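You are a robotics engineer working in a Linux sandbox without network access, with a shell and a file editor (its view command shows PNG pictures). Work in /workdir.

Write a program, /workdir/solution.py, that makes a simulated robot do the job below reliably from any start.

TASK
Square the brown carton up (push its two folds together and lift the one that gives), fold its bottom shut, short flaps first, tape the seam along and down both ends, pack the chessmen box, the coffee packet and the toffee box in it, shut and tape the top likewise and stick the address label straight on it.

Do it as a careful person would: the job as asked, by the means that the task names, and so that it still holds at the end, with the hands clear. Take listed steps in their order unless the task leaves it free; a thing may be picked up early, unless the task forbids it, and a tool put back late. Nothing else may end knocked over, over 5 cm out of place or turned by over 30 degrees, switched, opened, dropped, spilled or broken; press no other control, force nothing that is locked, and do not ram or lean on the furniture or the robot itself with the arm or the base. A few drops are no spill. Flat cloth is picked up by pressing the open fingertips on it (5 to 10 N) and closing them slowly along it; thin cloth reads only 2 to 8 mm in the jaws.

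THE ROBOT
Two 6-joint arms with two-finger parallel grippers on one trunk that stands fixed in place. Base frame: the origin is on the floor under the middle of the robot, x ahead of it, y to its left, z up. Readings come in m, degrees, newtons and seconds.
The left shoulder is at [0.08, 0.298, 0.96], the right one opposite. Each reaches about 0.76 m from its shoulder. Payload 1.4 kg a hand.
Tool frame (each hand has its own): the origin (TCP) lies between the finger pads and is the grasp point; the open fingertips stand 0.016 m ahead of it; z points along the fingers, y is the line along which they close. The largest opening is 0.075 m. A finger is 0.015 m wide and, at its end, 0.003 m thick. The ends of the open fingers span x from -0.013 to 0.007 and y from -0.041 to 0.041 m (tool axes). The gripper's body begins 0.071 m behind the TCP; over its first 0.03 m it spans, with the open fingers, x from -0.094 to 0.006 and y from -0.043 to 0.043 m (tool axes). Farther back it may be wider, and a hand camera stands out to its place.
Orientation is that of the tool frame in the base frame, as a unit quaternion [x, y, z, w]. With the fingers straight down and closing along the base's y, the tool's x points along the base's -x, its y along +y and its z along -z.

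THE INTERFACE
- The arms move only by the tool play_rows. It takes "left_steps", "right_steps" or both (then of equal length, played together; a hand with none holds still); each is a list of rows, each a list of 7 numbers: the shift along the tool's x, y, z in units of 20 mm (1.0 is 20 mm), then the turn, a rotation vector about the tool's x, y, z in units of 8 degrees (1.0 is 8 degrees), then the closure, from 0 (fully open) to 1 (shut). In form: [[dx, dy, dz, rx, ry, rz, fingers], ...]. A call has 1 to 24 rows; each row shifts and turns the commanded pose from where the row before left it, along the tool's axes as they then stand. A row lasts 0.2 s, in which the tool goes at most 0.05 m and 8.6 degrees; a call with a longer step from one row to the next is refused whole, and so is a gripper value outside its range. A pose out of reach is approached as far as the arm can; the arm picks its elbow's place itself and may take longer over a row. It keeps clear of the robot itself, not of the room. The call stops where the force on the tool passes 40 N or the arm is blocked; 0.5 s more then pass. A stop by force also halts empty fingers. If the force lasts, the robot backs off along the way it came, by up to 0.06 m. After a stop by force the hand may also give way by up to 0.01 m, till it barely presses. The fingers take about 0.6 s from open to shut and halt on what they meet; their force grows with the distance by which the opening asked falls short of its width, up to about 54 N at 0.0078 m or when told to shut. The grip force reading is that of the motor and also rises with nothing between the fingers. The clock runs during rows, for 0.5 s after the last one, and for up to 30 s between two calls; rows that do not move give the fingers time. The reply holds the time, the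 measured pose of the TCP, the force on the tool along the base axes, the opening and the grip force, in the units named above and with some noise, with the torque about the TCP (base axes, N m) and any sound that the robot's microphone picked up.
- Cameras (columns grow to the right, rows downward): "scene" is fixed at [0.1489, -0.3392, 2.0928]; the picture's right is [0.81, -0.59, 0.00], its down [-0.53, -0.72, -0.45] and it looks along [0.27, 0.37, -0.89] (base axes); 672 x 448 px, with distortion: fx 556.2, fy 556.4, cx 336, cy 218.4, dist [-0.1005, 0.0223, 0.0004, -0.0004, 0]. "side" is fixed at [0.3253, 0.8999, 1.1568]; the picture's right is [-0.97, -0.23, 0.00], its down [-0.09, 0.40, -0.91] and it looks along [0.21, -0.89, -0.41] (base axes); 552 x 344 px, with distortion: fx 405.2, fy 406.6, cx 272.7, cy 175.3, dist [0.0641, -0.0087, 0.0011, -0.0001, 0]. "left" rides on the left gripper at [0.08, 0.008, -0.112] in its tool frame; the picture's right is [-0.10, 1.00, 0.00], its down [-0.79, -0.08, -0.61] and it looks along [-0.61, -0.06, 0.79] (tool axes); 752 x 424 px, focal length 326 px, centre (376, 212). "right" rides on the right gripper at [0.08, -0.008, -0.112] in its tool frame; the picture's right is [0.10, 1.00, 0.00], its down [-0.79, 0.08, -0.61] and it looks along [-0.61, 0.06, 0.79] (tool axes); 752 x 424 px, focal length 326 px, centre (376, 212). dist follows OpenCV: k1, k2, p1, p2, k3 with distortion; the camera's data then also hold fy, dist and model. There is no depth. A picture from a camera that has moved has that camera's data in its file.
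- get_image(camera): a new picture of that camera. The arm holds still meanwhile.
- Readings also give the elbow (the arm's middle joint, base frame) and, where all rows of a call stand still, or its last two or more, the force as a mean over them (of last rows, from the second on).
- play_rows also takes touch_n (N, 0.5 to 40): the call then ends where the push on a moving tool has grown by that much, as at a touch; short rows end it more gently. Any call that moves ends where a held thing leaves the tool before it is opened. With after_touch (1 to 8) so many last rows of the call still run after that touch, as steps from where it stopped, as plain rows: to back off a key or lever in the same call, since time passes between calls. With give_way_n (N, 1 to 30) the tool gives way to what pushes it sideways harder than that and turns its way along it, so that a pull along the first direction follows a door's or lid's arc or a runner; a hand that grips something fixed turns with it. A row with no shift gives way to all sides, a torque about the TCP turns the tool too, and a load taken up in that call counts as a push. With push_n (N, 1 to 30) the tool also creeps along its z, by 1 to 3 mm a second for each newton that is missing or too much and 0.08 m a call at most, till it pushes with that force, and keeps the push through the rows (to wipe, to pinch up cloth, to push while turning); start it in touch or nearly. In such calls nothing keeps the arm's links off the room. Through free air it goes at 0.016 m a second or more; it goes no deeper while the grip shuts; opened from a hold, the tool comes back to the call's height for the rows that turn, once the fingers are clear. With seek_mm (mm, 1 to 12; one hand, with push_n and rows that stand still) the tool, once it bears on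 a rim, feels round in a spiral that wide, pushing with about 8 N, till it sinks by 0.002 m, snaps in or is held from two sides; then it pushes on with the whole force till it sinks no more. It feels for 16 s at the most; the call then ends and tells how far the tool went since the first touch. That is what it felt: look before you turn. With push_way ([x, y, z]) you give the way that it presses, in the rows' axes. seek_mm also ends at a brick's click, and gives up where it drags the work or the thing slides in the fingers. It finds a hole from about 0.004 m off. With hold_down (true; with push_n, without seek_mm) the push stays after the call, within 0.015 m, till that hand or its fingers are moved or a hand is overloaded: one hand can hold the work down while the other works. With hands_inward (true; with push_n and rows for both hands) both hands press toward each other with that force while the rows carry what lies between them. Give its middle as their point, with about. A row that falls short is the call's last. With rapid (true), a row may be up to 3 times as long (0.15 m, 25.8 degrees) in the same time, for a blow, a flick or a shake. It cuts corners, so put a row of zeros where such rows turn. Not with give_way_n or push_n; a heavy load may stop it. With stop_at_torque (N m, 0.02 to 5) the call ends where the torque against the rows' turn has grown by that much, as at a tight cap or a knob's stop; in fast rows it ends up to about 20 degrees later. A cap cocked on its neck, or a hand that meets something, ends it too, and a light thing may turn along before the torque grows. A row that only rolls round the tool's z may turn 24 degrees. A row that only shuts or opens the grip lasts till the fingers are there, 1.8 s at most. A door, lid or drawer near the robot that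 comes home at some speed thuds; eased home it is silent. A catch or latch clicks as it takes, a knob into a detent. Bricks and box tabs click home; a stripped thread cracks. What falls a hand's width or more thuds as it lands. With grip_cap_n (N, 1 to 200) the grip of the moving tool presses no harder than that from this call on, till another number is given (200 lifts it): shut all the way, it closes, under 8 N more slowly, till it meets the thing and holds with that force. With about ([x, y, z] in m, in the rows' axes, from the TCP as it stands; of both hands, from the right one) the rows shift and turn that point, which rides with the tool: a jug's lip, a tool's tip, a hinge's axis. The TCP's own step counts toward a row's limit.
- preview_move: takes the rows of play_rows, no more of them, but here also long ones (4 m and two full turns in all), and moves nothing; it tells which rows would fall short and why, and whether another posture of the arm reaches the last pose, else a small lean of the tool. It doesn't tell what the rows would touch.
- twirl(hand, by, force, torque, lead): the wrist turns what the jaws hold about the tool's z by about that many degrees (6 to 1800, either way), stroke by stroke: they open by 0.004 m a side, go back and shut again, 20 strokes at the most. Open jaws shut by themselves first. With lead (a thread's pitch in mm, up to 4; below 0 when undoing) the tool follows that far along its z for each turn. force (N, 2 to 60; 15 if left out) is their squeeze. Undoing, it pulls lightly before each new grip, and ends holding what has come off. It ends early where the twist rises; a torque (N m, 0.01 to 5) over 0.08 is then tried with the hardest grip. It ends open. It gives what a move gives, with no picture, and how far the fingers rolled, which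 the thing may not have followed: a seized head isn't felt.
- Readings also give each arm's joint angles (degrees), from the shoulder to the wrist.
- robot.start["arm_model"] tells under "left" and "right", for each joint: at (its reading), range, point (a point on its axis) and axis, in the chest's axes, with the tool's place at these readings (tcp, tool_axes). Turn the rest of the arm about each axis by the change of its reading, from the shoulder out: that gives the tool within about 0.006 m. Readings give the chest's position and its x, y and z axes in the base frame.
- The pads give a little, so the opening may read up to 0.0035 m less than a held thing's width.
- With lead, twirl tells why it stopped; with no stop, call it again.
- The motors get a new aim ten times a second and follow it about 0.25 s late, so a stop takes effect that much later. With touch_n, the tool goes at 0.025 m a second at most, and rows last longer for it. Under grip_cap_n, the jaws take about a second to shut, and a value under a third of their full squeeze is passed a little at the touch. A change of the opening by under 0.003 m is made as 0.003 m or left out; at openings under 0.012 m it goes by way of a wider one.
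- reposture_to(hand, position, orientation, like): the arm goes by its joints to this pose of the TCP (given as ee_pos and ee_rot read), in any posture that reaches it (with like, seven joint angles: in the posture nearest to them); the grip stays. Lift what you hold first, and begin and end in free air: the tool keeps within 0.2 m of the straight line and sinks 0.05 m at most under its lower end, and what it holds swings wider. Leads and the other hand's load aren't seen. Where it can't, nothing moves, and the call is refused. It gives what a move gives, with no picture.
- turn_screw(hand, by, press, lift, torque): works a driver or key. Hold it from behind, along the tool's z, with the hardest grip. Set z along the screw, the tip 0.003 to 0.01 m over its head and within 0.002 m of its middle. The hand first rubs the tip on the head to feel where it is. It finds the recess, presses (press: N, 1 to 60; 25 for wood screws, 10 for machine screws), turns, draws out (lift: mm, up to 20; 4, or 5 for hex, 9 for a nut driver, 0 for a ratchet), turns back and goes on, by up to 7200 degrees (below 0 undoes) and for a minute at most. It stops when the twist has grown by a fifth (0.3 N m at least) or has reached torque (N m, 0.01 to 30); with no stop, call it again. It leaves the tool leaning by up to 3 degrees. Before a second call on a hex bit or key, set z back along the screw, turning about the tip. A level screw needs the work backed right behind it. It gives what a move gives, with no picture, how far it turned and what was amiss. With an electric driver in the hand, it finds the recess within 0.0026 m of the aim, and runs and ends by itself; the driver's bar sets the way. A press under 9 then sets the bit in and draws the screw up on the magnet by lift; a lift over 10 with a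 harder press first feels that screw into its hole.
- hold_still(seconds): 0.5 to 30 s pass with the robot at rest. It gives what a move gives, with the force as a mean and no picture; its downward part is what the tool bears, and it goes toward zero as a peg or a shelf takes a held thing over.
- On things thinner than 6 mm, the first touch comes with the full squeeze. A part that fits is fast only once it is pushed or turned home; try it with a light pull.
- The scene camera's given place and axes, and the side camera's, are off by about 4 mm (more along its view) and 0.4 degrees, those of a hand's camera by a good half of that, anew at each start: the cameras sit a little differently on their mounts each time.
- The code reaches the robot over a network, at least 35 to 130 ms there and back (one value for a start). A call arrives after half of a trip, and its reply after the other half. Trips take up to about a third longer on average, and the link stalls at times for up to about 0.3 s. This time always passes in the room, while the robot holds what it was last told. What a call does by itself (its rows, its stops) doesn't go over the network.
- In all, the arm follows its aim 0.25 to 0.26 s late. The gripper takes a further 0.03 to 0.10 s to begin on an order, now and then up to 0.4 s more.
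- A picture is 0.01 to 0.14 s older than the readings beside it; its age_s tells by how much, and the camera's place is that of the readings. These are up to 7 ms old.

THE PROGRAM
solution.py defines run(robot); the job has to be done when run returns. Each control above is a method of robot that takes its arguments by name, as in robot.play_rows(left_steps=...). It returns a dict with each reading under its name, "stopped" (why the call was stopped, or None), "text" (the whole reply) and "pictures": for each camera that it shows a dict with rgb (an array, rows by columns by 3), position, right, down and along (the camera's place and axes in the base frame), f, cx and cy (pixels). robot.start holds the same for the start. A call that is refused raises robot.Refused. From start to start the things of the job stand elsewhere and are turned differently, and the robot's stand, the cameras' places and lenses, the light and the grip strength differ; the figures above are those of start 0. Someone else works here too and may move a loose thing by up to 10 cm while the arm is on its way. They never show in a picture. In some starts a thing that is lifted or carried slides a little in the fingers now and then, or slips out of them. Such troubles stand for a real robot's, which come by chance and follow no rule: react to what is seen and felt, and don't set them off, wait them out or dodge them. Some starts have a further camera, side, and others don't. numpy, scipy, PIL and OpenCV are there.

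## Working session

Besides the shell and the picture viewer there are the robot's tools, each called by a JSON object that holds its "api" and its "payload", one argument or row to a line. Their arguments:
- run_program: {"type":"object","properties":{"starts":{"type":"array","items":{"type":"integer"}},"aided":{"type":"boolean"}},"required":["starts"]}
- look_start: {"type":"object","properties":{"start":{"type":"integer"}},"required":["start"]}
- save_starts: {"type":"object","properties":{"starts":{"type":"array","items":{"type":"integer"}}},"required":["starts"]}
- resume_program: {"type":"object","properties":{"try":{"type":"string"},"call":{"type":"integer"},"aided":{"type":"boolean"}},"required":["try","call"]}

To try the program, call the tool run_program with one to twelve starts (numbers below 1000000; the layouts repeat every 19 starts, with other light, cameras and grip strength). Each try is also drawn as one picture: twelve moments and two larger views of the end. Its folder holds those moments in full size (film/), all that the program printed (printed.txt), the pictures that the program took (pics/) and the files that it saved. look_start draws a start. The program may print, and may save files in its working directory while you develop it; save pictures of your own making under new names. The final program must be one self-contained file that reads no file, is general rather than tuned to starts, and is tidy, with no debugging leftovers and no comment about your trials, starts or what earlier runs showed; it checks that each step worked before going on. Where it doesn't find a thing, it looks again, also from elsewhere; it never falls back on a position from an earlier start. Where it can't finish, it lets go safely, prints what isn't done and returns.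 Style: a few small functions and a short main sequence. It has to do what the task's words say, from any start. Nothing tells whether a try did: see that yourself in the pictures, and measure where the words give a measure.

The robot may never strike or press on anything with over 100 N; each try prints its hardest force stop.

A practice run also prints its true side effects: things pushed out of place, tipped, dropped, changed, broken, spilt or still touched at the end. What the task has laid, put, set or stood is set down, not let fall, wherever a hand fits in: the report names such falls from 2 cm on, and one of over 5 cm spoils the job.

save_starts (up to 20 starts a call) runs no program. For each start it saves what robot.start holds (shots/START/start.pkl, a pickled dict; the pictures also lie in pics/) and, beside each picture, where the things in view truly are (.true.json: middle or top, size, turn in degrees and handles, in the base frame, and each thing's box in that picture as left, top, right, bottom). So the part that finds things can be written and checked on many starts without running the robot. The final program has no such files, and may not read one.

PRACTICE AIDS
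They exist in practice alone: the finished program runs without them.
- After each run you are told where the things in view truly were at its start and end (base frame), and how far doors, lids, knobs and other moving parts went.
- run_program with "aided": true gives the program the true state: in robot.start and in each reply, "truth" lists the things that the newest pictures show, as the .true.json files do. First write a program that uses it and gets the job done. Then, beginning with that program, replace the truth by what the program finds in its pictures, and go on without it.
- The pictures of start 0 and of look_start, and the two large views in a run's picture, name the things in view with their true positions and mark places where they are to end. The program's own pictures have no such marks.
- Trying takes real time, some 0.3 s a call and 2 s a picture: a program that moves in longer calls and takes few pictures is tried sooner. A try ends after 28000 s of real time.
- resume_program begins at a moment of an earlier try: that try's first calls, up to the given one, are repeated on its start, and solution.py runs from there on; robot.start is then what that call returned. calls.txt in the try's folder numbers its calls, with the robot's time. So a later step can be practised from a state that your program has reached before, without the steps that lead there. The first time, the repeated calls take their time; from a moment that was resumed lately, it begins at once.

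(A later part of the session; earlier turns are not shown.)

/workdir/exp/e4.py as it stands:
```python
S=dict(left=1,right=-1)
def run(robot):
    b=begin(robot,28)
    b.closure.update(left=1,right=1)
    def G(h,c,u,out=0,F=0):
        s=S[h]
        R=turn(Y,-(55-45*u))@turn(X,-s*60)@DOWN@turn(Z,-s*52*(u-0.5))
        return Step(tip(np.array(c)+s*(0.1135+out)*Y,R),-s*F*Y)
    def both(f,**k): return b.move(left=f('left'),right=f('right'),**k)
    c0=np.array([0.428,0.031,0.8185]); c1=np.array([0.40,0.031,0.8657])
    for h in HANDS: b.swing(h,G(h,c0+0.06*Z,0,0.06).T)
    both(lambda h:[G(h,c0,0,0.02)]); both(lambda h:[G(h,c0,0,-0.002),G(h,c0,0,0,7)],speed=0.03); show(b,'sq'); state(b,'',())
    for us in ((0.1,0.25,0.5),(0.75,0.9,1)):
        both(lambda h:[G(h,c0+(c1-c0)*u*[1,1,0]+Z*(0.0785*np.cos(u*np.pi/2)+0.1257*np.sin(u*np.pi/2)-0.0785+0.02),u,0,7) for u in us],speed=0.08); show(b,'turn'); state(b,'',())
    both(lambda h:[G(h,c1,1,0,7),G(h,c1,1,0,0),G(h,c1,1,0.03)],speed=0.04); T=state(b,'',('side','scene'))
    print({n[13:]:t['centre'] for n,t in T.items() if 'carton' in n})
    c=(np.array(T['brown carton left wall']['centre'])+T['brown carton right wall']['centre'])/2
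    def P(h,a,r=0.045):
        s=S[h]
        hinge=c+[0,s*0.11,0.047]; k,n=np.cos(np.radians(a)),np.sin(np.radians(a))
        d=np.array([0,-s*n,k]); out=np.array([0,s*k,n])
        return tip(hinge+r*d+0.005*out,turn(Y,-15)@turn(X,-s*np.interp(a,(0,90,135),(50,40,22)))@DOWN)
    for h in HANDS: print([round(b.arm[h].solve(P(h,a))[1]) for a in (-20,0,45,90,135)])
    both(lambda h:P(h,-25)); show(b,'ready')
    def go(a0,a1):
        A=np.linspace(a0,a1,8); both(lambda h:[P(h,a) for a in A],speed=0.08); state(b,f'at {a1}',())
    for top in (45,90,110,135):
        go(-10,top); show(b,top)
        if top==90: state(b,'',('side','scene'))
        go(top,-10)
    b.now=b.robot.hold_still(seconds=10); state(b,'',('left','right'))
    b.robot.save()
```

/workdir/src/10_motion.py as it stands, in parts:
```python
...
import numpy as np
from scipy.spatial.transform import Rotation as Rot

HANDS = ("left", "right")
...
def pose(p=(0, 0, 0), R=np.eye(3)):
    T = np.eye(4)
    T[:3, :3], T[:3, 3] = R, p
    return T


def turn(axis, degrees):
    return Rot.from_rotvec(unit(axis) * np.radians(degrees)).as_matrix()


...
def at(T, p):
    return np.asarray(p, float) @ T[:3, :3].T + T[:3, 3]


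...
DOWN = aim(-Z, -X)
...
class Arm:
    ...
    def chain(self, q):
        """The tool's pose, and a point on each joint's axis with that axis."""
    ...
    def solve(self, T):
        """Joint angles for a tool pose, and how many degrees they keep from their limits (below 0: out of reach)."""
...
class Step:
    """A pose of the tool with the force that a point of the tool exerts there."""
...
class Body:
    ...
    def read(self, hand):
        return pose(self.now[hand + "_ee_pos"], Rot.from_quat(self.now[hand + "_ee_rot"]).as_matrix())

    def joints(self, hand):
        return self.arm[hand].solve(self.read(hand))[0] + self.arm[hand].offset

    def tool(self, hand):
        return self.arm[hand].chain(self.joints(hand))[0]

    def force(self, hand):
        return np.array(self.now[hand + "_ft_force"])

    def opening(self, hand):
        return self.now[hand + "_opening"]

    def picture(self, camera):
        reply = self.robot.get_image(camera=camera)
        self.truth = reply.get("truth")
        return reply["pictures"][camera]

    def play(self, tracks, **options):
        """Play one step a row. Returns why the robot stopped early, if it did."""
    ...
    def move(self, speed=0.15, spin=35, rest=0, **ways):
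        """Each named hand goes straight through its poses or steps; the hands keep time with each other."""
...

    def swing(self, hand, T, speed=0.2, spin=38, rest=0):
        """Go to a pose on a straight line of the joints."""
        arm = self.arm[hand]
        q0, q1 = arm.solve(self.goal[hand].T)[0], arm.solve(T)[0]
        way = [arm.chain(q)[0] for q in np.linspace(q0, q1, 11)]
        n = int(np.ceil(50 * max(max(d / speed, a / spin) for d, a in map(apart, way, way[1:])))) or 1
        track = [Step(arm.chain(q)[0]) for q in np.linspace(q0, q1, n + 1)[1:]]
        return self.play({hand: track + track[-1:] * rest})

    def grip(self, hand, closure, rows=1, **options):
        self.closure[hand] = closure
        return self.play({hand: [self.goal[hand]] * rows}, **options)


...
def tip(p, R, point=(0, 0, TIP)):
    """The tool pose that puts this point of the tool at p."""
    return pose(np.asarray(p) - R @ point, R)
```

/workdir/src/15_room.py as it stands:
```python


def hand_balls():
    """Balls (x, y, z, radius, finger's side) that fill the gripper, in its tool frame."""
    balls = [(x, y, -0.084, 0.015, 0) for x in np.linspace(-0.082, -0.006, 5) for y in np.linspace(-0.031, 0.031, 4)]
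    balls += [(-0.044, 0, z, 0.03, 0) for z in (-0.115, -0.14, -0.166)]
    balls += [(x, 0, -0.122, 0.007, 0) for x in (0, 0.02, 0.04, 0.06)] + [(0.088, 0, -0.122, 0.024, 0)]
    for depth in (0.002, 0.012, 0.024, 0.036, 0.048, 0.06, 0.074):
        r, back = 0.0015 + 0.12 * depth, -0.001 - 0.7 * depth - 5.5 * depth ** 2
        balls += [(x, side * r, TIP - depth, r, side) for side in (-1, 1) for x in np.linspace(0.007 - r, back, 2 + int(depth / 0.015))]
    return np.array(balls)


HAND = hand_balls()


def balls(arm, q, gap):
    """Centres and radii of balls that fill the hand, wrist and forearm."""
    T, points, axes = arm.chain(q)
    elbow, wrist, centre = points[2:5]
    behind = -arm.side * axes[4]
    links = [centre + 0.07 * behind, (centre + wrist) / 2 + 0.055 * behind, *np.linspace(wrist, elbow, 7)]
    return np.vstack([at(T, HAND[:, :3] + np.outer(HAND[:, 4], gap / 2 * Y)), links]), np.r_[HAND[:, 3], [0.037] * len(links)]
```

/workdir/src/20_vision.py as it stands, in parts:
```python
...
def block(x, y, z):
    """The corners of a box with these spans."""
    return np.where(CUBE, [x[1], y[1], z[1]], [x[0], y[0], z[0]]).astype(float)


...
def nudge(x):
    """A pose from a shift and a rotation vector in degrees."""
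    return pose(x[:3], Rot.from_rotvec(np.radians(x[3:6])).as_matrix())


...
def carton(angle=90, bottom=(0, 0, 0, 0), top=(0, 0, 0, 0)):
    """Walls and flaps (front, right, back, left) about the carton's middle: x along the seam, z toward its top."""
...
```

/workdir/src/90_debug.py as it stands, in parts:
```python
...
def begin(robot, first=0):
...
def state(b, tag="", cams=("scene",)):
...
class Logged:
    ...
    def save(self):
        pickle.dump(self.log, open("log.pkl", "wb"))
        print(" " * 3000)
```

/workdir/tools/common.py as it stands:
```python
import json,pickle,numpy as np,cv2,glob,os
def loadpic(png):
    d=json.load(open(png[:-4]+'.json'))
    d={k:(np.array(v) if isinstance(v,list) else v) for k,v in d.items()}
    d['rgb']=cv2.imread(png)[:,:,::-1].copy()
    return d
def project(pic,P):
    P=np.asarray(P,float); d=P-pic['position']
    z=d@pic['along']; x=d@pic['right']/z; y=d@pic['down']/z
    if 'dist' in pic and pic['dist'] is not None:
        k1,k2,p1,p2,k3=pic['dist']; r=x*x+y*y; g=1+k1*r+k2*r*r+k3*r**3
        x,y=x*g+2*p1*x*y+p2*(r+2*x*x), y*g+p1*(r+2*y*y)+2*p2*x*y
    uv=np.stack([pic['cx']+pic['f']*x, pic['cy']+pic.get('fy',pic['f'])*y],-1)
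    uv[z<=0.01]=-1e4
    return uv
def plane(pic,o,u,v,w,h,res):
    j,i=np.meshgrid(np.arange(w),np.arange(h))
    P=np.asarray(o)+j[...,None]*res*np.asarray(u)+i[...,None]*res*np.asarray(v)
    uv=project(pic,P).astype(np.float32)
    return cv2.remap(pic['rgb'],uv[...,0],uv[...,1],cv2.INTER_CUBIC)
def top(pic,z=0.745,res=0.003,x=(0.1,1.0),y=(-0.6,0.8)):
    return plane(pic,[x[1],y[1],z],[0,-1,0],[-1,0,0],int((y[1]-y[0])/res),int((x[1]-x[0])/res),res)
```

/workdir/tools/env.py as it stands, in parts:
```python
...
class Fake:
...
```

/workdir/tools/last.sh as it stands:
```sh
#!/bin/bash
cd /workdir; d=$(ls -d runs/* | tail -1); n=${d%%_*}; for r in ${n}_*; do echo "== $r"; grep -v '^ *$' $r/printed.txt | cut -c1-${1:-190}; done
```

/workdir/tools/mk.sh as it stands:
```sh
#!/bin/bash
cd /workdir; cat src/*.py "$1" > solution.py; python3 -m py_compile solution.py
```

```bash
cd /workdir; cat >> src/15_room.py <<'E'


def distances(points, boxes):
    """How far each point lies outside each box."""
    sides = boxes[:, [4, 2, 1]] - boxes[:, :1]
    size = np.linalg.norm(sides, axis=2)
    axes = sides / size[..., None]
    d = np.abs((points @ axes.reshape(-1, 3).T).reshape(len(points), -1, 3) - np.einsum("bij,bj->bi", axes, boxes.mean(1))) - size / 2
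    return np.linalg.norm(np.maximum(d, 0), axis=2) + np.minimum(d.max(2), 0)


class Room:
    """What stands around the robot, as boxes, and ways that keep clear of it."""

    def __init__(self, body):
        self.body, self.things, self.held = body, {}, {h: np.zeros((0, 4)) for h in HANDS}

    def shape(self, hand, q, gap=None):
        arm = self.body.arm[hand]
        centres, radii = balls(arm, q, self.body.opening(hand) if gap is None else gap)
        return np.vstack([centres, at(arm.chain(q)[0], self.held[hand][:, :3])]), np.r_[radii, self.held[hand][:, 3]]

    def gauge(self, hand, skip=(), gap=None, extra=()):
        """A function that tells the room left around this arm at given joint angles."""
        boxes = np.concatenate([b for name, b in self.things.items() if name not in skip] + list(extra))
        other = HANDS[hand == "left"]
        theirs, sizes = self.shape(other, self.body.joints(other))

        def clearance(q):
            centres, radii = self.shape(hand, q, gap)
            near = (distances(centres, boxes).min(1) - radii).min()
            return near if other in skip else min(near, (cdist(centres, theirs) - radii[:, None] - sizes).min())
        return clearance

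    def travel(self, hand, T, keep=0.025, skip=(), **pace):
        """Take the hand to a pose through free air."""
        arm, rng = self.body.arm[hand], np.random.default_rng(0)
        clearance = self.gauge(hand, skip, max(self.body.opening(hand), 0.075 * (1 - self.body.closure[hand])))
        start = self.body.goal[hand].T
        ends = np.array([arm.solve(start)[0], arm.solve(T)[0]])
        tight = np.array([clearance(q) for q in ends]) - 0.003

        def lack(way):
            qs = np.vstack([np.linspace(a, b, 2 + int(np.abs(a - b) @ LEVERS / 0.02)) for a, b in zip(way, way[1:])])
            worst = 0
            for q in rng.permutation(qs):
                worst = max(worst, min(keep, *(tight + 0.12 * np.abs(ends - q) @ LEVERS)) - clearance(q))
                if worst > best[0]:
                    break
            return worst

        best = (np.inf, None)
        for n in range(150):
            spread = n / 100 * (n > 4)
            rise = [pose(0.04 * min(n, 4) * Z * rng.uniform(1 - spread, 1) + rng.normal(0, 0.08 * spread, 3)) @ E @ nudge(rng.normal(0, spread, 6) * [0, 0, 0.04, 20, 20, 20]) for E in (start, T)]
            vias = [q for q, margin in map(arm.solve, rise) if margin > 3 and n]
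            way = [ends[0], *vias, ends[1]]
            best = min(best, (lack(way), way), key=lambda b: b[0])
            if best[0] <= 0:
                break
        if best[0] > 0.002:
            print(f"   travel {hand} lacks {best[0]:.3f}")
        return self.body.swing(hand, best[1], **pace)


LEVERS = np.radians([0.4, 0.4, 0.35, 0.22, 0.18, 0.1])
E
python3 - <<'E'
s=open('/workdir/src/10_motion.py').read()
a=s.index("    def swing("); z=s.index("    def grip(")
s=s[:a]+'''    def swing(self, hand, way, speed=0.2, spin=38, rest=0):
        """Go through these joint angles on straight lines of the joints."""
        arm, track = self.arm[hand], []
        for q0, q1 in zip(way, way[1:]):
            poses = [arm.chain(q)[0] for q in np.linspace(q0, q1, 11)]
            n = int(np.ceil(50 * max(max(d / speed, a / spin) for d, a in map(apart, poses, poses[1:])))) or 1
            track += [Step(arm.chain(q)[0]) for q in np.linspace(q0, q1, n + 1)[1:]]
        return self.play({hand: track + track[-1:] * rest})

'''+s[z:]
s=s.replace("from scipy.spatial.transform","from scipy.spatial.distance import cdist\nfrom scipy.spatial.transform")
open('/workdir/src/10_motion.py','w').write(s)
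E
cat >> src/90_debug.py <<'E'


def true_carton(T, last=None):
    """pose (z toward the true bottom), angle, folds of (true top, true bottom)."""
    sides = ("front", "right", "back", "left")
    angle = next((T[f"brown carton {s} wall"]["now"] for s in ("left", "right") if f"brown carton {s} wall" in T), 90)
    folds = [[T.get(f"brown carton {s} {e} flap", {}).get("now", last[2][k][i] if last else 0) for i, s in enumerate(sides)] for k, e in enumerate(("top", "bottom"))]
    M = carton(angle, *folds).mean(1)
    names = [n for s in sides for n in ("brown carton" if s == "front" else f"brown carton {s} wall", f"brown carton {s} top flap", f"brown carton {s} bottom flap")]
    A, B = np.array([(m, T[n]["centre"]) for m, n in zip(M, names) if n in T]).transpose(1, 0, 2)
    R = Rot.align_vectors(B - B.mean(0), A - A.mean(0))[0].as_matrix()
    return pose(B.mean(0) - R @ A.mean(0), R), angle, folds


def room16(b):
    room = Room(b)
    box = lambda c, s, yaw: at(pose(c, turn(Z, yaw)), block(*[(-d / 2, d / 2) for d in s]))[None]
    room.things = dict(table=block((0.25, 1), (-0.6, 0.8), (0.7, 0.74))[None], feeder=box((0.369, -0.255, 0.7775), (0.12, 0.142, 0.075), -90),
                       chess=box((0.528, -0.234, 0.761), (0.125, 0.055, 0.042), 90), coffee=box((0.655, -0.317, 0.76), (0.105, 0.056, 0.04), -19),
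                       toffee=box((0.601, 0.009, 0.757), (0.09, 0.05, 0.034), 64), gun=box((0.504, 0.439, 0.769), (0.307, 0.125, 0.058), 10))
    return room


def cstate(b, room=None, tag="", cams=()):
    T = {t["name"]: t for t in b.now.get("truth") or []}
    for c in cams:
        b.picture(c)
        T.update({t["name"]: t for t in b.truth or []})
    b.last = P, a, f = true_carton(T, getattr(b, "last", None))
    print(f"{tag} #{b.robot.n} c={P[:3,3].round(3)} yaw={np.degrees(np.arctan2(P[1,0],P[0,0])):.0f} z={P[:3,2].round(2)} a={a:.0f} top={np.round(f[0])} bot={np.round(f[1])}")
    if room:
        room.things["carton"] = at(P, carton(a, *f))
    return P
E
python3 - <<'E'
s=open('/workdir/exp/e4.py').read()
s=s.replace("    def G(","    room=room16(b); cstate(b,room)\n    def G(")
s=s.replace("R=turn(Y,-(55-45*u))@turn(X,-s*60)@DOWN@turn(Z,-s*52*(u-0.5))","R=turn(Y,-(30-20*u))@turn(X,-s*55)@DOWN@turn(Z,-s*85*(u-0.5))")
s=s.replace("for h in HANDS: b.swing(h,G(h,c0+0.06*Z,0,0.06).T)\n    both(lambda h:[G(h,c0,0,0.02)]); ","for h in HANDS: room.travel(h,G(h,c0,0,0.02).T)\n    ")
s=s.replace("state(b,'',())","cstate(b,room)").replace("state(b,f'at {a1}',())","cstate(b,room,f'at {a1}')")
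s=s.replace("T=state(b,'',('side','scene'))","c=cstate(b,room,'',('side','scene'))[:3,3]\n    if c[2]<0.85: b.robot.save(); return")
s='\n'.join(l for l in s.split('\n') if 'T.items' not in l and "c=(np.array(T" not in l)
open('/workdir/exp/e4.py','w').write(s)
E
cat > /tmp/a.py <<'E'
exec(open('/workdir/tools/env.py').read())
b=begin(Fake(16)); room=room16(b)
c0=np.array([0.428,0.031,0.8185])
for h,s in (('left',1),('right',-1)):
  g=room.gauge(h,gap=0,skip=HANDS)
  for phi,tilt,roll in ((55,60,26),(30,55,42),(30,55,-42),(30,55,0),(10,55,-42)):
    R=turn(Y,-phi)@turn(X,-s*tilt)@DOWN@turn(Z,s*roll); q,m=b.arm[h].solve(tip(c0+s*0.1335*Y,R)); print(h,phi,tilt,roll,round(m),round(g(q),3), R[:,2].round(2))
E
python3 /tmp/a.py
```

```text
left 55 60 26 29 0.01 [ 0.41 -0.87 -0.29]
left 30 55 42 37 0.019 [ 0.29 -0.82 -0.5 ]
left 30 55 -42 34 0.069 [ 0.29 -0.82 -0.5 ]
left 30 55 0 35 0.074 [ 0.29 -0.82 -0.5 ]
left 10 55 -42 36 0.064 [ 0.1  -0.82 -0.56]
right 55 60 26 31 -0.058 [ 0.41  0.87 -0.29]
right 30 55 42 43 -0.026 [ 0.29  0.82 -0.5 ]
right 30 55 -42 39 0.007 [ 0.29  0.82 -0.5 ]
right 30 55 0 41 0.004 [ 0.29  0.82 -0.5 ]
right 10 55 -42 37 0.003 [ 0.1   0.82 -0.56]
```

```bash
cd /workdir; sed -i 's/R=turn(Y,-(30-20\*u))@turn(X,-s\*55)@DOWN@turn(Z,-s\*85\*(u-0.5))/R=turn(Y,-(20-25*u))@turn(X,-s*(48+12*u))@DOWN@turn(Z,-s*80*u)/' exp/e4.py; tools/mk.sh exp/e4.py
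```

```text
(no output)
```

{"api": "resume_program", "payload": {
  "try": "012_start16",
  "call": 28,
  "aided": true
}}

```text
start 16: the program ran to its end; ended at 70 s after 8 calls; force stops 0; side effects: parcel back top is still touched; picture: runs/015_start16/film.png
truly, at the start (base frame, m): brown carton middle [0.425, 0.19, 0.742], turned -90.0 degrees; chessmen box middle [0.528, -0.234, 0.761], turned 90.0 degrees; brown carton inside top [0.38, 0.19, 0.818], turned -90.0 degrees; coffee packet middle [0.655, -0.317, 0.76], turned -19.0 degrees; toffee box middle [0.601, 0.009, 0.757], turned 64.0 degrees; address label middle [0.355, -0.255, 0.815], turned -90.0 degrees; brown carton front bottom flap middle [0.336, 0.19, 0.742], turned to 0.0 degrees (shut 90.0, open 0.0); brown carton back bottom flap middle [0.336, 0.04, 0.751], turned to 0.0 degrees (shut 90.0, open 0.0); brown carton left bottom flap middle [0.34, 0.225, 0.748], turned to 0.0 degrees (shut 90.0, open 0.0); brown carton right bottom flap middle [0.34, 0.005, 0.744], turned to -0.0 degrees (shut 90.0, open 0.0); brown carton back wall middle [0.425, 0.04, 0.751], turned to 178.0 degrees (shut 90.0, open 0.0); brown carton left wall middle [0.425, 0.225, 0.748], turned to 2.0 degrees (shut 90.0, open 0.0); brown carton right wall middle [0.425, 0.005, 0.744], turned to 2.0 degrees (shut 90.0, open 0.0); brown carton front top flap middle [0.514, 0.19, 0.742], turned to 0.0 degrees (shut 90.0, open 0.0); brown carton back top flap middle [0.514, 0.04, 0.751], turned to 0.0 degrees (shut 90.0, open 0.0); brown carton left top flap middle [0.51, 0.225, 0.748], turned to 0.0 degrees (shut 90.0, open 0.0)
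truly, at the end (base frame, m): brown carton middle [0.36, 0.0, 0.743], turned -96.0 degrees; chessmen box middle [0.528, -0.234, 0.761], turned 90.0 degrees; coffee packet middle [0.655, -0.317, 0.76], turned -19.0 degrees; toffee box middle [0.601, 0.009, 0.757], turned 64.0 degrees; address label middle [0.355, -0.255, 0.815], turned -90.0 degrees; brown carton back top flap middle [0.449, -0.036, 0.889], turned to 4.4 degrees (shut 90.0, open 0.0); brown carton right top flap middle [0.432, -0.134, 0.816], turned to -0.0 degrees (shut 90.0, open 0.0); brown carton back wall middle [0.361, -0.026, 0.894], turned to 100.0 degrees (shut 90.0, open 0.0); brown carton left wall middle [0.373, 0.098, 0.819], turned to 80.0 degrees (shut 90.0, open 0.0); brown carton right wall middle [0.348, -0.125, 0.818], turned to 80.0 degrees (shut 90.0, open 0.0); brown carton left top flap middle [0.457, 0.088, 0.817], turned to 1.0 degrees (shut 90.0, open 0.0); brown carton left bottom flap middle [0.289, 0.107, 0.821], turned to -0.0 degrees (shut 90.0, open 0.0); brown carton back bottom flap middle [0.272, -0.016, 0.896], turned to 0.5 degrees (shut 90.0, open 0.0); brown carton right bottom flap middle [0.263, -0.115, 0.82], turned to -0.0 degrees (shut 90.0, open 0.0); label feeder middle [0.381, -0.255, 0.777], turned -90.0 degrees; brown carton front top flap middle [0.448, -0.01, 0.742], turned to 1.4 degrees (shut 90.0, open 0.0)
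truly, parts that move: brown carton front bottom flap turns from 90 (shut) to 0 (open) degrees: 0 at the start, 0 to 0 on the way, 0 at the end; brown carton back bottom flap turns from 90 (shut) to 0 (open) degrees: 0 at the start, 0 to 0.5 on the way, 0.5 at the end; brown carton left bottom flap turns from 90 (shut) to 0 (open) degrees: 0 at the start, 0 to 0 on the way, -0 at the end; brown carton right bottom flap turns from 90 (shut) to 0 (open) degrees: -0 at the start, -0 to -0 on the way, -0 at the end; brown carton back wall turns from 90 (shut) to 0 (open) degrees: 178 at the start, 69.4 to 178 on the way, 100 at the end; brown carton left wall turns from 90 (shut) to 0 (open) degrees: 2 at the start, 2 to 110.6 on the way, 80 at the end; brown carton right wall turns from 90 (shut) to 0 (open) degrees: 2 at the start, 2 to 110.6 on the way, 80 at the end; brown carton front top flap turns from 90 (shut) to 0 (open) degrees: 0 at the start, 0 to 1.4 on the way, 1.4 at the end
```

```bash
/workdir/tools/last.sh
```

```text
== runs/015_start16
 #28 c=[0.428 0.032 0.819] yaw=-90 z=[-1.  0.  0.] a=90 top=[0. 0. 0. 1.] bot=[ 0. -0.  0. -0.]
sq #31 l tip=[0.4272 0.1437 0.819 ] lag=[-0.8 -0.8  0.5] a=0.5 F=[-3.8  5.8 -0.4] o=0.0 m=44
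sq #31 r tip=[ 0.4277 -0.0809  0.8193] lag=[-0.3  1.6  0.8] a=0.3 F=[ 0.  -8.  -1.1] o=0.0 m=49
 #31 c=[0.429 0.032 0.819] yaw=-90 z=[-1. -0.  0.] a=90 top=[0. 0. 0. 1.] bot=[ 0. -0.  0. -0.]
turn #32 l tip=[0.4127 0.142  0.9064] lag=[-1.3 -2.5  2. ] a=1.0 F=[-5.4  1.2  0.3] o=0.0 m=37
turn #32 r tip=[ 0.4134 -0.0778  0.9091] lag=[-0.6  4.7  4.7] a=1.7 F=[ 3.2 -1.7 -1.1] o=0.0 m=38
 #32 c=[0.375 0.031 0.88 ] yaw=-105 z=[-0.91  0.17  0.39] a=111 top=[0. 0. 0. 1.] bot=[ 0. -0.  0. -0.]
turn #33 l tip=[0.3991 0.1399 0.8913] lag=[-0.9 -4.6  5.6] a=1.7 F=[-3.7 -1.4  2.4] o=0.0 m=30
turn #33 r tip=[ 0.4021 -0.0753  0.9066] lag=[ 2.1  7.2 20.9] a=5.6 F=[ 0.3 -0.1  7. ] o=0.0 m=24
 #33 c=[0.36  0.001 0.819] yaw=-96 z=[-0.99  0.11  0.  ] a=91 top=[ 0. -0.  1.  1.] bot=[ 0. -0.  0. -0.]
 #36 c=[ 0.36  -0.013  0.819] yaw=-96 z=[-0.99  0.11  0.02] a=80 top=[ 1. -0.  4.  1.] bot=[ 0. -0.  0. -0.]
```

```bash
cd /workdir; sed -i 's/for us in ((0.1,0.25,0.5),(0.75,0.9,1)):/for us in ((0,),(0.1,),(0.2,),(0.3,),(0.4,),(0.5,),(0.75,0.9,1)):/; s/show(b,.turn.); cstate(b,room)/show(b,"turn"); cstate(b,room,"",("side","left") if us[0] in (0.1,0.3) else ())/' exp/e4.py; tools/mk.sh exp/e4.py
```

```text
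(no output)
```

{"api": "resume_program", "payload": {
  "try": "012_start16",
  "call": 28,
  "aided": true
}}

```text
start 16: the program ran to its end; ended at 74 s after 17 calls; force stops 0; side effects: parcel back top is still touched; picture: runs/016_start16/film.png
truly, at the start (base frame, m): brown carton middle [0.425, 0.19, 0.742], turned -90.0 degrees; chessmen box middle [0.528, -0.234, 0.761], turned 90.0 degrees; brown carton inside top [0.38, 0.19, 0.818], turned -90.0 degrees; coffee packet middle [0.655, -0.317, 0.76], turned -19.0 degrees; toffee box middle [0.601, 0.009, 0.757], turned 64.0 degrees; address label middle [0.355, -0.255, 0.815], turned -90.0 degrees; brown carton front bottom flap middle [0.336, 0.19, 0.742], turned to 0.0 degrees (shut 90.0, open 0.0); brown carton back bottom flap middle [0.336, 0.04, 0.751], turned to 0.0 degrees (shut 90.0, open 0.0); brown carton left bottom flap middle [0.34, 0.225, 0.748], turned to 0.0 degrees (shut 90.0, open 0.0); brown carton right bottom flap middle [0.34, 0.005, 0.744], turned to -0.0 degrees (shut 90.0, open 0.0); brown carton back wall middle [0.425, 0.04, 0.751], turned to 178.0 degrees (shut 90.0, open 0.0); brown carton left wall middle [0.425, 0.225, 0.748], turned to 2.0 degrees (shut 90.0, open 0.0); brown carton right wall middle [0.425, 0.005, 0.744], turned to 2.0 degrees (shut 90.0, open 0.0); brown carton front top flap middle [0.514, 0.19, 0.742], turned to 0.0 degrees (shut 90.0, open 0.0); brown carton back top flap middle [0.514, 0.04, 0.751], turned to 0.0 degrees (shut 90.0, open 0.0); brown carton left top flap middle [0.51, 0.225, 0.748], turned to 0.0 degrees (shut 90.0, open 0.0)
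truly, at the end (base frame, m): brown carton middle [0.36, 0.002, 0.743], turned -96.0 degrees; chessmen box middle [0.528, -0.234, 0.761], turned 90.0 degrees; coffee packet middle [0.655, -0.317, 0.76], turned -19.0 degrees; toffee box middle [0.601, 0.009, 0.757], turned 64.0 degrees; address label middle [0.355, -0.255, 0.815], turned -90.0 degrees; brown carton back top flap middle [0.449, -0.035, 0.889], turned to 4.0 degrees (shut 90.0, open 0.0); brown carton right top flap middle [0.433, -0.132, 0.816], turned to 0.0 degrees (shut 90.0, open 0.0); brown carton left wall middle [0.373, 0.1, 0.819], turned to 79.7 degrees (shut 90.0, open 0.0); brown carton back wall middle [0.361, -0.025, 0.894], turned to 100.3 degrees (shut 90.0, open 0.0); brown carton right wall middle [0.348, -0.123, 0.818], turned to 79.7 degrees (shut 90.0, open 0.0); brown carton left top flap middle [0.457, 0.09, 0.817], turned to 0.9 degrees (shut 90.0, open 0.0); brown carton left bottom flap middle [0.288, 0.109, 0.821], turned to -0.0 degrees (shut 90.0, open 0.0); brown carton back bottom flap middle [0.273, -0.015, 0.896], turned to 0.3 degrees (shut 90.0, open 0.0); brown carton right bottom flap middle [0.264, -0.113, 0.82], turned to -0.0 degrees (shut 90.0, open 0.0); label feeder middle [0.381, -0.255, 0.777], turned -90.0 degrees; brown carton front top flap middle [0.448, -0.008, 0.742], turned to 1.4 degrees (shut 90.0, open 0.0)
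truly, parts that move: brown carton front bottom flap turns from 90 (shut) to 0 (open) degrees: 0 at the start, 0 to 0 on the way, 0 at the end; brown carton back bottom flap turns from 90 (shut) to 0 (open) degrees: 0 at the start, 0 to 0.3 on the way, 0.3 at the end; brown carton left bottom flap turns from 90 (shut) to 0 (open) degrees: 0 at the start, 0 to 0 on the way, -0 at the end; brown carton right bottom flap turns from 90 (shut) to 0 (open) degrees: -0 at the start, -0 to -0 on the way, -0 at the end; brown carton back wall turns from 90 (shut) to 0 (open) degrees: 178 at the start, 70.1 to 178 on the way, 100.3 at the end; brown carton left wall turns from 90 (shut) to 0 (open) degrees: 2 at the start, 2 to 109.9 on the way, 79.7 at the end; brown carton right wall turns from 90 (shut) to 0 (open) degrees: 2 at the start, 2 to 109.9 on the way, 79.7 at the end; brown carton front top flap turns from 90 (shut) to 0 (open) degrees: 0 at the start, 0 to 1.4 on the way, 1.4 at the end
```

```bash
/workdir/tools/last.sh
```

```text
== runs/016_start16
 #28 c=[0.428 0.032 0.819] yaw=-90 z=[-1.  0.  0.] a=90 top=[0. 0. 0. 1.] bot=[ 0. -0.  0. -0.]
sq #31 l tip=[0.4273 0.1439 0.8193] lag=[-0.7 -0.6  0.8] a=0.5 F=[-2.4  6.1  0.1] o=0.0 m=44
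sq #31 r tip=[ 0.4273 -0.0805  0.8199] lag=[-0.7  2.   1.4] a=0.4 F=[ 0.4 -5.7 -1.6] o=0.0 m=49
 #31 c=[0.428 0.032 0.819] yaw=-90 z=[-1. -0.  0.] a=90 top=[0. 0. 0. 1.] bot=[ 0. -0.  0. -0.]
turn #32 l tip=[0.4269 0.1443 0.8374] lag=[-1.1 -0.2 -1.1] a=0.4 F=[ 0.8  4.9 -2.1] o=0.0 m=44
turn #32 r tip=[ 0.4269 -0.0804  0.839 ] lag=[-1.1  2.1  0.5] a=0.4 F=[ 0.8 -7.5 -3.6] o=0.0 m=49
 #32 c=[0.427 0.032 0.837] yaw=-90 z=[-1.   -0.    0.01] a=90 top=[0. 0. 0. 1.] bot=[ 0. -0.  0. -0.]
turn #33 l tip=[0.4243 0.1442 0.8556] lag=[-0.9 -0.3 -1.6] a=0.9 F=[-2.7  5.8  0. ] o=0.0 m=43
turn #33 r tip=[ 0.4258 -0.0816  0.8568] lag=[ 0.6  0.9 -0.4] a=0.7 F=[-1.8 -6.5 -2.7] o=0.0 m=47
 #35 c=[0.424 0.032 0.854] yaw=-90 z=[-0.95 -0.    0.31] a=90 top=[0. 0. 0. 1.] bot=[ 0. -0.  0. -0.]
turn #36 l tip=[0.4214 0.1456 0.8713] lag=[-1.   1.1 -2.2] a=0.9 F=[-2.6  6.  -1.3] o=0.0 m=42
turn #36 r tip=[ 0.4227 -0.0814  0.8712] lag=[ 0.3  1.1 -2.3] a=0.8 F=[ 1.2 -6.7 -2.8] o=0.0 m=45
 #36 c=[0.421 0.032 0.87 ] yaw=-90 z=[-0.88 -0.    0.48] a=90 top=[0. 0. 0. 1.] bot=[ 0. -0.  0. -0.]
turn #37 l tip=[0.4189 0.1453 0.885 ] lag=[-0.7  0.8 -2. ] a=1.2 F=[-5.4  6.2 -1. ] o=0.0 m=41
turn #37 r tip=[ 0.42   -0.0825  0.8846] lag=[ 0.4  0.  -2.4] a=0.8 F=[-4.9 -8.3 -0.7] o=0.0 m=43
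 #39 c=[0.417 0.032 0.884] yaw=-90 z=[-0.74  0.    0.67] a=90 top=[0. 0. 0. 1.] bot=[ 0. -0.  0. -0.]
turn #40 l tip=[0.4165 0.1466 0.8945] lag=[-0.3  2.1 -2.9] a=1.4 F=[-0.3  6.8  1.7] o=0.0 m=39
turn #40 r tip=[ 0.4171 -0.0823  0.8952] lag=[ 0.3  0.2 -2.2] a=0.7 F=[ 5.9 -6.4 -1.1] o=0.0 m=41
 #40 c=[0.414 0.033 0.894] yaw=-90 z=[-0.61  0.01  0.79] a=90 top=[0. 0. 0. 1.] bot=[ 0. -0.  0. -0.]
turn #41 l tip=[0.4131 0.1424 0.9057] lag=[-0.9 -2.1  1.3] a=0.7 F=[-2.9  2.5  0. ] o=0.0 m=37
turn #41 r tip=[ 0.4135 -0.0788  0.9065] lag=[-0.5  3.7  2.1] a=0.6 F=[ 3.6 -1.5 -1.1] o=0.0 m=39
 #41 c=[0.38  0.032 0.891] yaw=-108 z=[-0.8   0.17  0.57] a=110 top=[0. 0. 0. 1.] bot=[ 0. -0.  0. -0.]
turn #42 l tip=[0.3987 0.1401 0.891 ] lag=[-1.3 -4.4  5.3] a=1.7 F=[-5.1 -1.8  1.2] o=0.0 m=30
turn #42 r tip=[ 0.402  -0.0747  0.9054] lag=[ 2.   7.8 19.7] a=5.4 F=[2.2 0.3 7.5] o=0.0 m=24
 #42 c=[0.36  0.003 0.819] yaw=-96 z=[-0.99  0.11 -0.  ] a=91 top=[0. 0. 1. 1.] bot=[ 0. -0.  0. -0.]
 #45 c=[ 0.36  -0.011  0.819] yaw=-96 z=[-0.99  0.11  0.02] a=80 top=[1. 0. 4. 1.] bot=[ 0. -0.  0. -0.]
```

```bash
cd /workdir; python3 - <<'E'
s=open('/workdir/exp/e4.py').read()
s=s.replace("R=turn(Y,-(20-25*u))@turn(X,-s*(48+12*u))@DOWN@turn(Z,-s*80*u)","R=turn(Y,-(25-25*u))@turn(X,-s*45)@DOWN")
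s=s.replace("tip(np.array(c)+s","tip(np.array(c)-turn(Y,90*u)@X*0.035+s")
s=s.replace("((0,),(0.1,),(0.2,),(0.3,),(0.4,),(0.5,),(0.75,0.9,1))","((0.12,0.25),(0.4,0.5),(0.6,0.75),(0.9,1))").replace("-0.0785+0.02)","-0.0785+0.035*u**3)")
open('/workdir/exp/e4.py','w').write(s)
E
tools/mk.sh exp/e4.py
```

```text
(no output)
```

{"api": "resume_program", "payload": {
  "try": "012_start16",
  "call": 28,
  "aided": true
}}

```text
start 16: the program ran to its end; ended at 71 s after 10 calls; force stops 0; side effects: none; picture: runs/017_start16/film.png
truly, at the start (base frame, m): brown carton middle [0.425, 0.19, 0.742], turned -90.0 degrees; chessmen box middle [0.528, -0.234, 0.761], turned 90.0 degrees; brown carton inside top [0.38, 0.19, 0.818], turned -90.0 degrees; coffee packet middle [0.655, -0.317, 0.76], turned -19.0 degrees; toffee box middle [0.601, 0.009, 0.757], turned 64.0 degrees; address label middle [0.355, -0.255, 0.815], turned -90.0 degrees; brown carton front bottom flap middle [0.336, 0.19, 0.742], turned to 0.0 degrees (shut 90.0, open 0.0); brown carton back bottom flap middle [0.336, 0.04, 0.751], turned to 0.0 degrees (shut 90.0, open 0.0); brown carton left bottom flap middle [0.34, 0.225, 0.748], turned to 0.0 degrees (shut 90.0, open 0.0); brown carton right bottom flap middle [0.34, 0.005, 0.744], turned to -0.0 degrees (shut 90.0, open 0.0); brown carton back wall middle [0.425, 0.04, 0.751], turned to 178.0 degrees (shut 90.0, open 0.0); brown carton left wall middle [0.425, 0.225, 0.748], turned to 2.0 degrees (shut 90.0, open 0.0); brown carton right wall middle [0.425, 0.005, 0.744], turned to 2.0 degrees (shut 90.0, open 0.0); brown carton front top flap middle [0.514, 0.19, 0.742], turned to 0.0 degrees (shut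 90.0, open 0.0); brown carton back top flap middle [0.514, 0.04, 0.751], turned to 0.0 degrees (shut 90.0, open 0.0); brown carton left top flap middle [0.51, 0.225, 0.748], turned to 0.0 degrees (shut 90.0, open 0.0)
truly, at the end (base frame, m): brown carton middle [0.314, 0.031, 0.742], turned -89.0 degrees; chessmen box middle [0.528, -0.234, 0.761], turned 90.0 degrees; coffee packet middle [0.655, -0.317, 0.76], turned -19.0 degrees; toffee box middle [0.601, 0.009, 0.757], turned 64.0 degrees; address label middle [0.355, -0.255, 0.815], turned -90.0 degrees; brown carton left top flap middle [0.397, 0.143, 0.819], turned to 1.0 degrees (shut 90.0, open 0.0); brown carton right top flap middle [0.4, -0.08, 0.818], turned to 0.0 degrees (shut 90.0, open 0.0); brown carton right wall middle [0.316, -0.081, 0.819], turned to 89.6 degrees (shut 90.0, open 0.0); brown carton left wall middle [0.312, 0.143, 0.819], turned to 89.6 degrees (shut 90.0, open 0.0); brown carton back top flap middle [0.403, 0.032, 0.895], turned to 0.2 degrees (shut 90.0, open 0.0); brown carton back wall middle [0.314, 0.03, 0.895], turned to 90.4 degrees (shut 90.0, open 0.0); label feeder middle [0.381, -0.255, 0.777], turned -90.0 degrees; brown carton right bottom flap middle [0.231, -0.082, 0.818], turned to -0.0 degrees (shut 90.0, open 0.0); brown carton left bottom flap middle [0.227, 0.141, 0.819], turned to -0.0 degrees (shut 90.0, open 0.0); brown carton front top flap middle [0.403, 0.033, 0.742], turned to 1.1 degrees (shut 90.0, open 0.0); brown carton back bottom flap middle [0.225, 0.029, 0.895], turned to 0.4 degrees (shut 90.0, open 0.0)
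truly, parts that move: brown carton front bottom flap turns from 90 (shut) to 0 (open) degrees: 0 at the start, 0 to 0 on the way, 0 at the end; brown carton back bottom flap turns from 90 (shut) to 0 (open) degrees: 0 at the start, 0 to 0.4 on the way, 0.4 at the end; brown carton left bottom flap turns from 90 (shut) to 0 (open) degrees: 0 at the start, 0 to 0 on the way, -0 at the end; brown carton right bottom flap turns from 90 (shut) to 0 (open) degrees: -0 at the start, -0 to -0 on the way, -0 at the end; brown carton back wall turns from 90 (shut) to 0 (open) degrees: 178 at the start, 89.6 to 178 on the way, 90.4 at the end; brown carton left wall turns from 90 (shut) to 0 (open) degrees: 2 at the start, 2 to 90.4 on the way, 89.6 at the end; brown carton right wall turns from 90 (shut) to 0 (open) degrees: 2 at the start, 2 to 90.4 on the way, 89.6 at the end; brown carton front top flap turns from 90 (shut) to 0 (open) degrees: 0 at the start, 0 to 1.1 on the way, 1.1 at the end
```

```bash
/workdir/tools/last.sh
```

```text
== runs/017_start16
 #28 c=[0.428 0.032 0.819] yaw=-90 z=[-1.  0.  0.] a=90 top=[0. 0. 0. 1.] bot=[ 0. -0.  0. -0.]
sq #31 l tip=[0.3926 0.1434 0.8194] lag=[-0.4 -1.1  0.9] a=0.4 F=[ 4.1  8.  -1.9] o=0.0 m=45
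sq #31 r tip=[ 0.3926 -0.0807  0.8194] lag=[-0.4  1.8  0.9] a=0.5 F=[ 2.5 -6.6 -1.2] o=0.0 m=45
 #31 c=[0.428 0.032 0.819] yaw=-90 z=[-1.   -0.01  0.  ] a=90 top=[0. 0. 0. 1.] bot=[ 0. -0.  0. -0.]
turn #32 l tip=[0.3869 0.1441 0.8736] lag=[-1.8 -0.4 -1. ] a=0.2 F=[-0.3  6.  -4.4] o=0.0 m=48
turn #32 r tip=[ 0.3885 -0.0806  0.8745] lag=[-0.2  1.9 -0.1] a=0.4 F=[ 2.2 -7.3 -3.2] o=0.0 m=53
 #32 c=[0.419 0.032 0.861] yaw=-90 z=[-0.93 -0.01  0.37] a=90 top=[0. 0. 0. 1.] bot=[ 0. -0.  0. -0.]
turn #33 l tip=[0.3876 0.1443 0.9133] lag=[-1.6 -0.2 -0.2] a=0.2 F=[ 0.3  5.9 -0.1] o=0.0 m=48
turn #33 r tip=[ 0.3899 -0.0811  0.9133] lag=[ 0.7  1.4 -0.2] a=0.5 F=[-5.2 -7.2 -2. ] o=0.0 m=51
 #33 c=[0.417 0.032 0.896] yaw=-90 z=[-0.87 -0.01  0.5 ] a=90 top=[0. 0. 0. 1.] bot=[ 0. -0.  0. -0.]
turn #34 l tip=[0.3925 0.1445 0.9332] lag=[-1.1 -0.  -0.1] a=0.4 F=[-4.3  5.7 -2.1] o=0.0 m=37
turn #34 r tip=[ 0.3947 -0.081   0.9332] lag=[ 1.1  1.5 -0.1] a=0.6 F=[-6.5 -8.6 -1.6] o=0.0 m=48
 #34 c=[0.419 0.032 0.913] yaw=-90 z=[-0.8  -0.01  0.6 ] a=90 top=[0. 0. 0. 1.] bot=[ 0. -0.  0. -0.]
turn #35 l tip=[0.3991 0.1442 0.9356] lag=[-0.9 -0.3 -0.1] a=0.4 F=[-4.4  6.2 -1.9] o=0.0 m=29
turn #35 r tip=[ 0.4005 -0.0811  0.9362] lag=[0.5 1.4 0.5] a=0.2 F=[-3.8 -6.5 -0.7] o=0.0 m=39
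 #35 c=[0.422 0.032 0.913] yaw=-90 z=[-0.73 -0.    0.69] a=90 top=[0. 0. 0. 1.] bot=[ 0. -0.  0. -0.]
 #38 c=[0.314 0.031 0.819] yaw=-89 z=[-1.   -0.02 -0.  ] a=90 top=[1. 0. 0. 1.] bot=[ 0. -0.  0. -0.]
```

```bash
cd /workdir; python3 - <<'E'
s=open('/workdir/exp/e4.py').read()
a=s.index("    def G("); z=s.index("    def P(")
s=s[:a]+'''    def G(h,c,phi,tilt,roll,out=0,F=8):
        s=S[h]
        return Step(tip(np.array(c)+s*(0.1135+out)*Y,turn(Y,-phi)@turn(X,-s*tilt)@DOWN@turn(Z,s*roll)),-s*F*Y)
    def both(f,**k): return b.move(left=f('left'),right=f('right'),**k)
    def rep(tag):
        P=true_carton({t["name"]: t for t in b.now["truth"]})[0]
        print(tag,P[:3,3].round(3),P[:3,0].round(2),round(np.degrees(np.arctan2(P[2,2],-P[0,2]))),b.force('left')[1],b.force('right')[1],[round(b.arm[h].solve(b.tool(h))[1]) for h in HANDS]); return np.degrees(np.arctan2(P[2,2],-P[0,2]))
    c0=np.array([0.428,0.031,0.8185]); c1=np.array([0.40,0.06,0.8657]); cm=np.array([0.42,0.01,0.95])
    for h in HANDS: room.travel(h,G(h,c0,15,45,0,0.02).T)
    both(lambda h:[G(h,c0,15,45,0,-0.002,0),G(h,c0,15,45,0)],speed=0.03)
    both(lambda h:[G(h,cm,15,60,0),G(h,cm,40,75,0)],speed=0.1); rep('up')
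    for tilt,rolls in ((75,(25,50,75,95,50,0,-25,-50,-75,-95,-50,0)),(62,(0,25,50,75,95,50,0)),(72,(0,-40,-75))):
        for r in rolls: both(lambda h:G(h,cm,40,tilt,r)); a=rep((tilt,r))
    both(lambda h:G(h,c1+0.05*Z,5,72,-75)); a=rep('over'); r=-75-(90-a)
    both(lambda h:[G(h,c1+0.03*Z,5,72,r),G(h,c1,5,72,r),G(h,c1,5,72,r,0,0),G(h,c1,5,72,r,0.02,0)],speed=0.04)
    c=cstate(b,room,'',('side','scene'))[:3,3]
    if c[2]<0.85: b.robot.save(); return
'''+s[z:]
s=s.replace("both(lambda h:P(h,-25));","[room.travel(h,P(h,-25)) for h in HANDS];")
open('/workdir/exp/e4.py','w').write(s)
E
tools/mk.sh exp/e4.py
```

```text
(no output)
```

{"api": "resume_program", "payload": {
  "try": "012_start16",
  "call": 28,
  "aided": true
}}

```text
start 16: the program crashed; ended at 103 s after 28 calls; force stops 0; side effects: none; picture: runs/018_start16/film.png
truly, at the start (base frame, m): brown carton middle [0.425, 0.19, 0.742], turned -90.0 degrees; chessmen box middle [0.528, -0.234, 0.761], turned 90.0 degrees; brown carton inside top [0.38, 0.19, 0.818], turned -90.0 degrees; coffee packet middle [0.655, -0.317, 0.76], turned -19.0 degrees; toffee box middle [0.601, 0.009, 0.757], turned 64.0 degrees; address label middle [0.355, -0.255, 0.815], turned -90.0 degrees; brown carton front bottom flap middle [0.336, 0.19, 0.742], turned to 0.0 degrees (shut 90.0, open 0.0); brown carton back bottom flap middle [0.336, 0.04, 0.751], turned to 0.0 degrees (shut 90.0, open 0.0); brown carton left bottom flap middle [0.34, 0.225, 0.748], turned to 0.0 degrees (shut 90.0, open 0.0); brown carton right bottom flap middle [0.34, 0.005, 0.744], turned to -0.0 degrees (shut 90.0, open 0.0); brown carton back wall middle [0.425, 0.04, 0.751], turned to 178.0 degrees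 (shut 90.0, open 0.0); brown carton left wall middle [0.425, 0.225, 0.748], turned to 2.0 degrees (shut 90.0, open 0.0); brown carton right wall middle [0.425, 0.005, 0.744], turned to 2.0 degrees (shut 90.0, open 0.0); brown carton front top flap middle [0.514, 0.19, 0.742], turned to 0.0 degrees (shut 90.0, open 0.0); brown carton back top flap middle [0.514, 0.04, 0.751], turned to 0.0 degrees (shut 90.0, open 0.0); brown carton left top flap middle [0.51, 0.225, 0.748], turned to 0.0 degrees (shut 90.0, open 0.0)
truly, at the end (base frame, m): brown carton middle [0.42, 0.025, 0.742], turned -89.0 degrees; chessmen box middle [0.528, -0.234, 0.761], turned 90.0 degrees; coffee packet middle [0.655, -0.317, 0.76], turned -19.0 degrees; toffee box middle [0.601, 0.009, 0.757], turned 64.0 degrees; address label middle [0.355, -0.255, 0.815], turned -90.0 degrees; brown carton back wall middle [0.42, 0.021, 0.895], turned to 91.5 degrees (shut 90.0, open 0.0); brown carton back bottom flap middle [0.331, 0.019, 0.895], turned to 0.2 degrees (shut 90.0, open 0.0); brown carton right wall middle [0.423, -0.089, 0.819], turned to 88.5 degrees (shut 90.0, open 0.0); brown carton left wall middle [0.417, 0.135, 0.819], turned to 88.5 degrees (shut 90.0, open 0.0); brown carton right bottom flap middle [0.338, -0.091, 0.818], turned to -0.0 degrees (shut 90.0, open 0.0); brown carton left bottom flap middle [0.332, 0.133, 0.819], turned to 0.0 degrees (shut 90.0, open 0.0); brown carton back top flap middle [0.509, 0.023, 0.895], turned to 0.2 degrees (shut 90.0, open 0.0); brown carton right top flap middle [0.508, -0.087, 0.818], turned to 0.0 degrees (shut 90.0, open 0.0); brown carton left top flap middle [0.502, 0.136, 0.819], turned to 1.0 degrees (shut 90.0, open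 0.0); brown carton front bottom flap middle [0.331, 0.023, 0.742], turned to 0.1 degrees (shut 90.0, open 0.0); brown carton front top flap middle [0.509, 0.027, 0.742], turned to -0.0 degrees (shut 90.0, open 0.0)
truly, parts that move: brown carton front bottom flap turns from 90 (shut) to 0 (open) degrees: 0 at the start, 0 to 0.1 on the way, 0.1 at the end; brown carton back bottom flap turns from 90 (shut) to 0 (open) degrees: 0 at the start, 0 to 0.2 on the way, 0.2 at the end; brown carton left bottom flap turns from 90 (shut) to 0 (open) degrees: 0 at the start, 0 to 0 on the way, 0 at the end; brown carton right bottom flap turns from 90 (shut) to 0 (open) degrees: -0 at the start, -0 to -0 on the way, -0 at the end; brown carton back wall turns from 90 (shut) to 0 (open) degrees: 178 at the start, 89.5 to 178 on the way, 91.5 at the end; brown carton left wall turns from 90 (shut) to 0 (open) degrees: 2 at the start, 2 to 90.5 on the way, 88.5 at the end; brown carton right wall turns from 90 (shut) to 0 (open) degrees: 2 at the start, 2 to 90.5 on the way, 88.5 at the end; brown carton front top flap turns from 90 (shut) to 0 (open) degrees: 0 at the start, 0 to 0 on the way, -0 at the end
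0.0 [15, 17]
(75, -50) [0.42  0.023 0.819] [ 0.03 -1.   -0.  ] 0 -2.7 -0.6 [15, 17]
(75, -75) [0.42  0.023 0.819] [ 0.03 -1.   -0.  ] 0 -2.6 0.7 [15, 17]
(75, -95) [0.42  0.023 0.819] [ 0.03 -1.   -0.  ] 0 -1.3 -0.6 [15, 16]
(75, -50) [0.42  0.023 0.819] [ 0.03 -1.   -0.  ] 0 -1.9 -0.2 [15, 17]
(75, 0) [0.42  0.023 0.819] [ 0.03 -1.   -0.  ] 0 0.6 0.5 [15, 17]
(62, 0) [0.42  0.023 0.819] [ 0.03 -1.   -0.  ] 0 0.0 -0.9 [28, 30]
(62, 25) [0.42  0.023 0.819] [ 0.03 -1.   -0.  ] 0 0.3 -0.6 [28, 31]
(62, 50) [0.42  0.023 0.819] [ 0.03 -1.   -0.  ] 0 0.1 -0.4 [29, 32]
(62, 75) [0.42  0.023 0.819] [ 0.03 -1.   -0.  ] 0 -0.7 -0.1 [30, 33]
(62, 95) [0.42  0.023 0.819] [ 0.03 -1.   -0.  ] 0 -0.2 0.0 [30, 33]
(62, 50) [0.42  0.023 0.819] [ 0.03 -1.   -0.  ] 0 0.8 0.6 [29, 32]
(62, 0) [0.42  0.023 0.819] [ 0.03 -1.   -0.  ] 0 -1.1 1.0 [28, 30]
(72, 0) [0.42  0.023 0.819] [ 0.03 -1.   -0.  ] 0 -1.7 0.4 [18, 20]
(72, -40) [0.42  0.023 0.819] [ 0.03 -1.   -0.  ] 0 0.1 0.4 [18, 20]
(72, -75) [0.42  0.023 0.819] [ 0.03 -1.   -0.  ] 0 1.0 -0.2 [18, 20]
over [0.42  0.023 0.819] [ 0.02 -1.   -0.  ] 0 -2.3 -0.2 [20, 13]
Traceback (most recent call last):
  File "solution.py", line 573, in run
    both(lambda h:[G(h,c1+0.03*Z,5,72,r),G(h,c1,5,72,r),G(h,c1,5,72,r,0,0),G(h,c1,5,72,r,0.02,0)],speed=0.04)
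    ~~~~^^^^^^^^^^^^^^^^^^^^^^^^^^^^^^^^^^^^^^^^^^^^^^^^^^^^^^^^^^^^^^^^^^^^^^^^^^^^^^^^^^^^^^^^^^^^^^^^^^^^^
  File "solution.py", line 562, in both
    def both(f,**k): return b.move(left=f('left'),right=f('right'),**k)
                            ~~~~~~^^^^^^^^^^^^^^^^^^^^^^^^^^^^^^^^^^^^^
  File "solution.py", line 183, in move
    return self.play({h: t + t[-1:] * rest for h, t in tracks.items()}, **options)
           ~~~~~~~~~^^^^^^^^^^^^^^^^^^^^^^^^^^^^^^^^^^^^^^^^^^^^^^^^^^^^^^^^^^^^^^
  File "solution.py", line 163, in play
    self.now = self.robot.play_rows(**rows, **options)
               ~~~~~~~~~~~~~~~~~~~~^^^^^^^^^^^^^^^^^^^
  File "solution.py", line 511, in call
    r = getattr(self.robot, name)(**k)
Refused: row 11 steps farther than a row can; nothing moved
```

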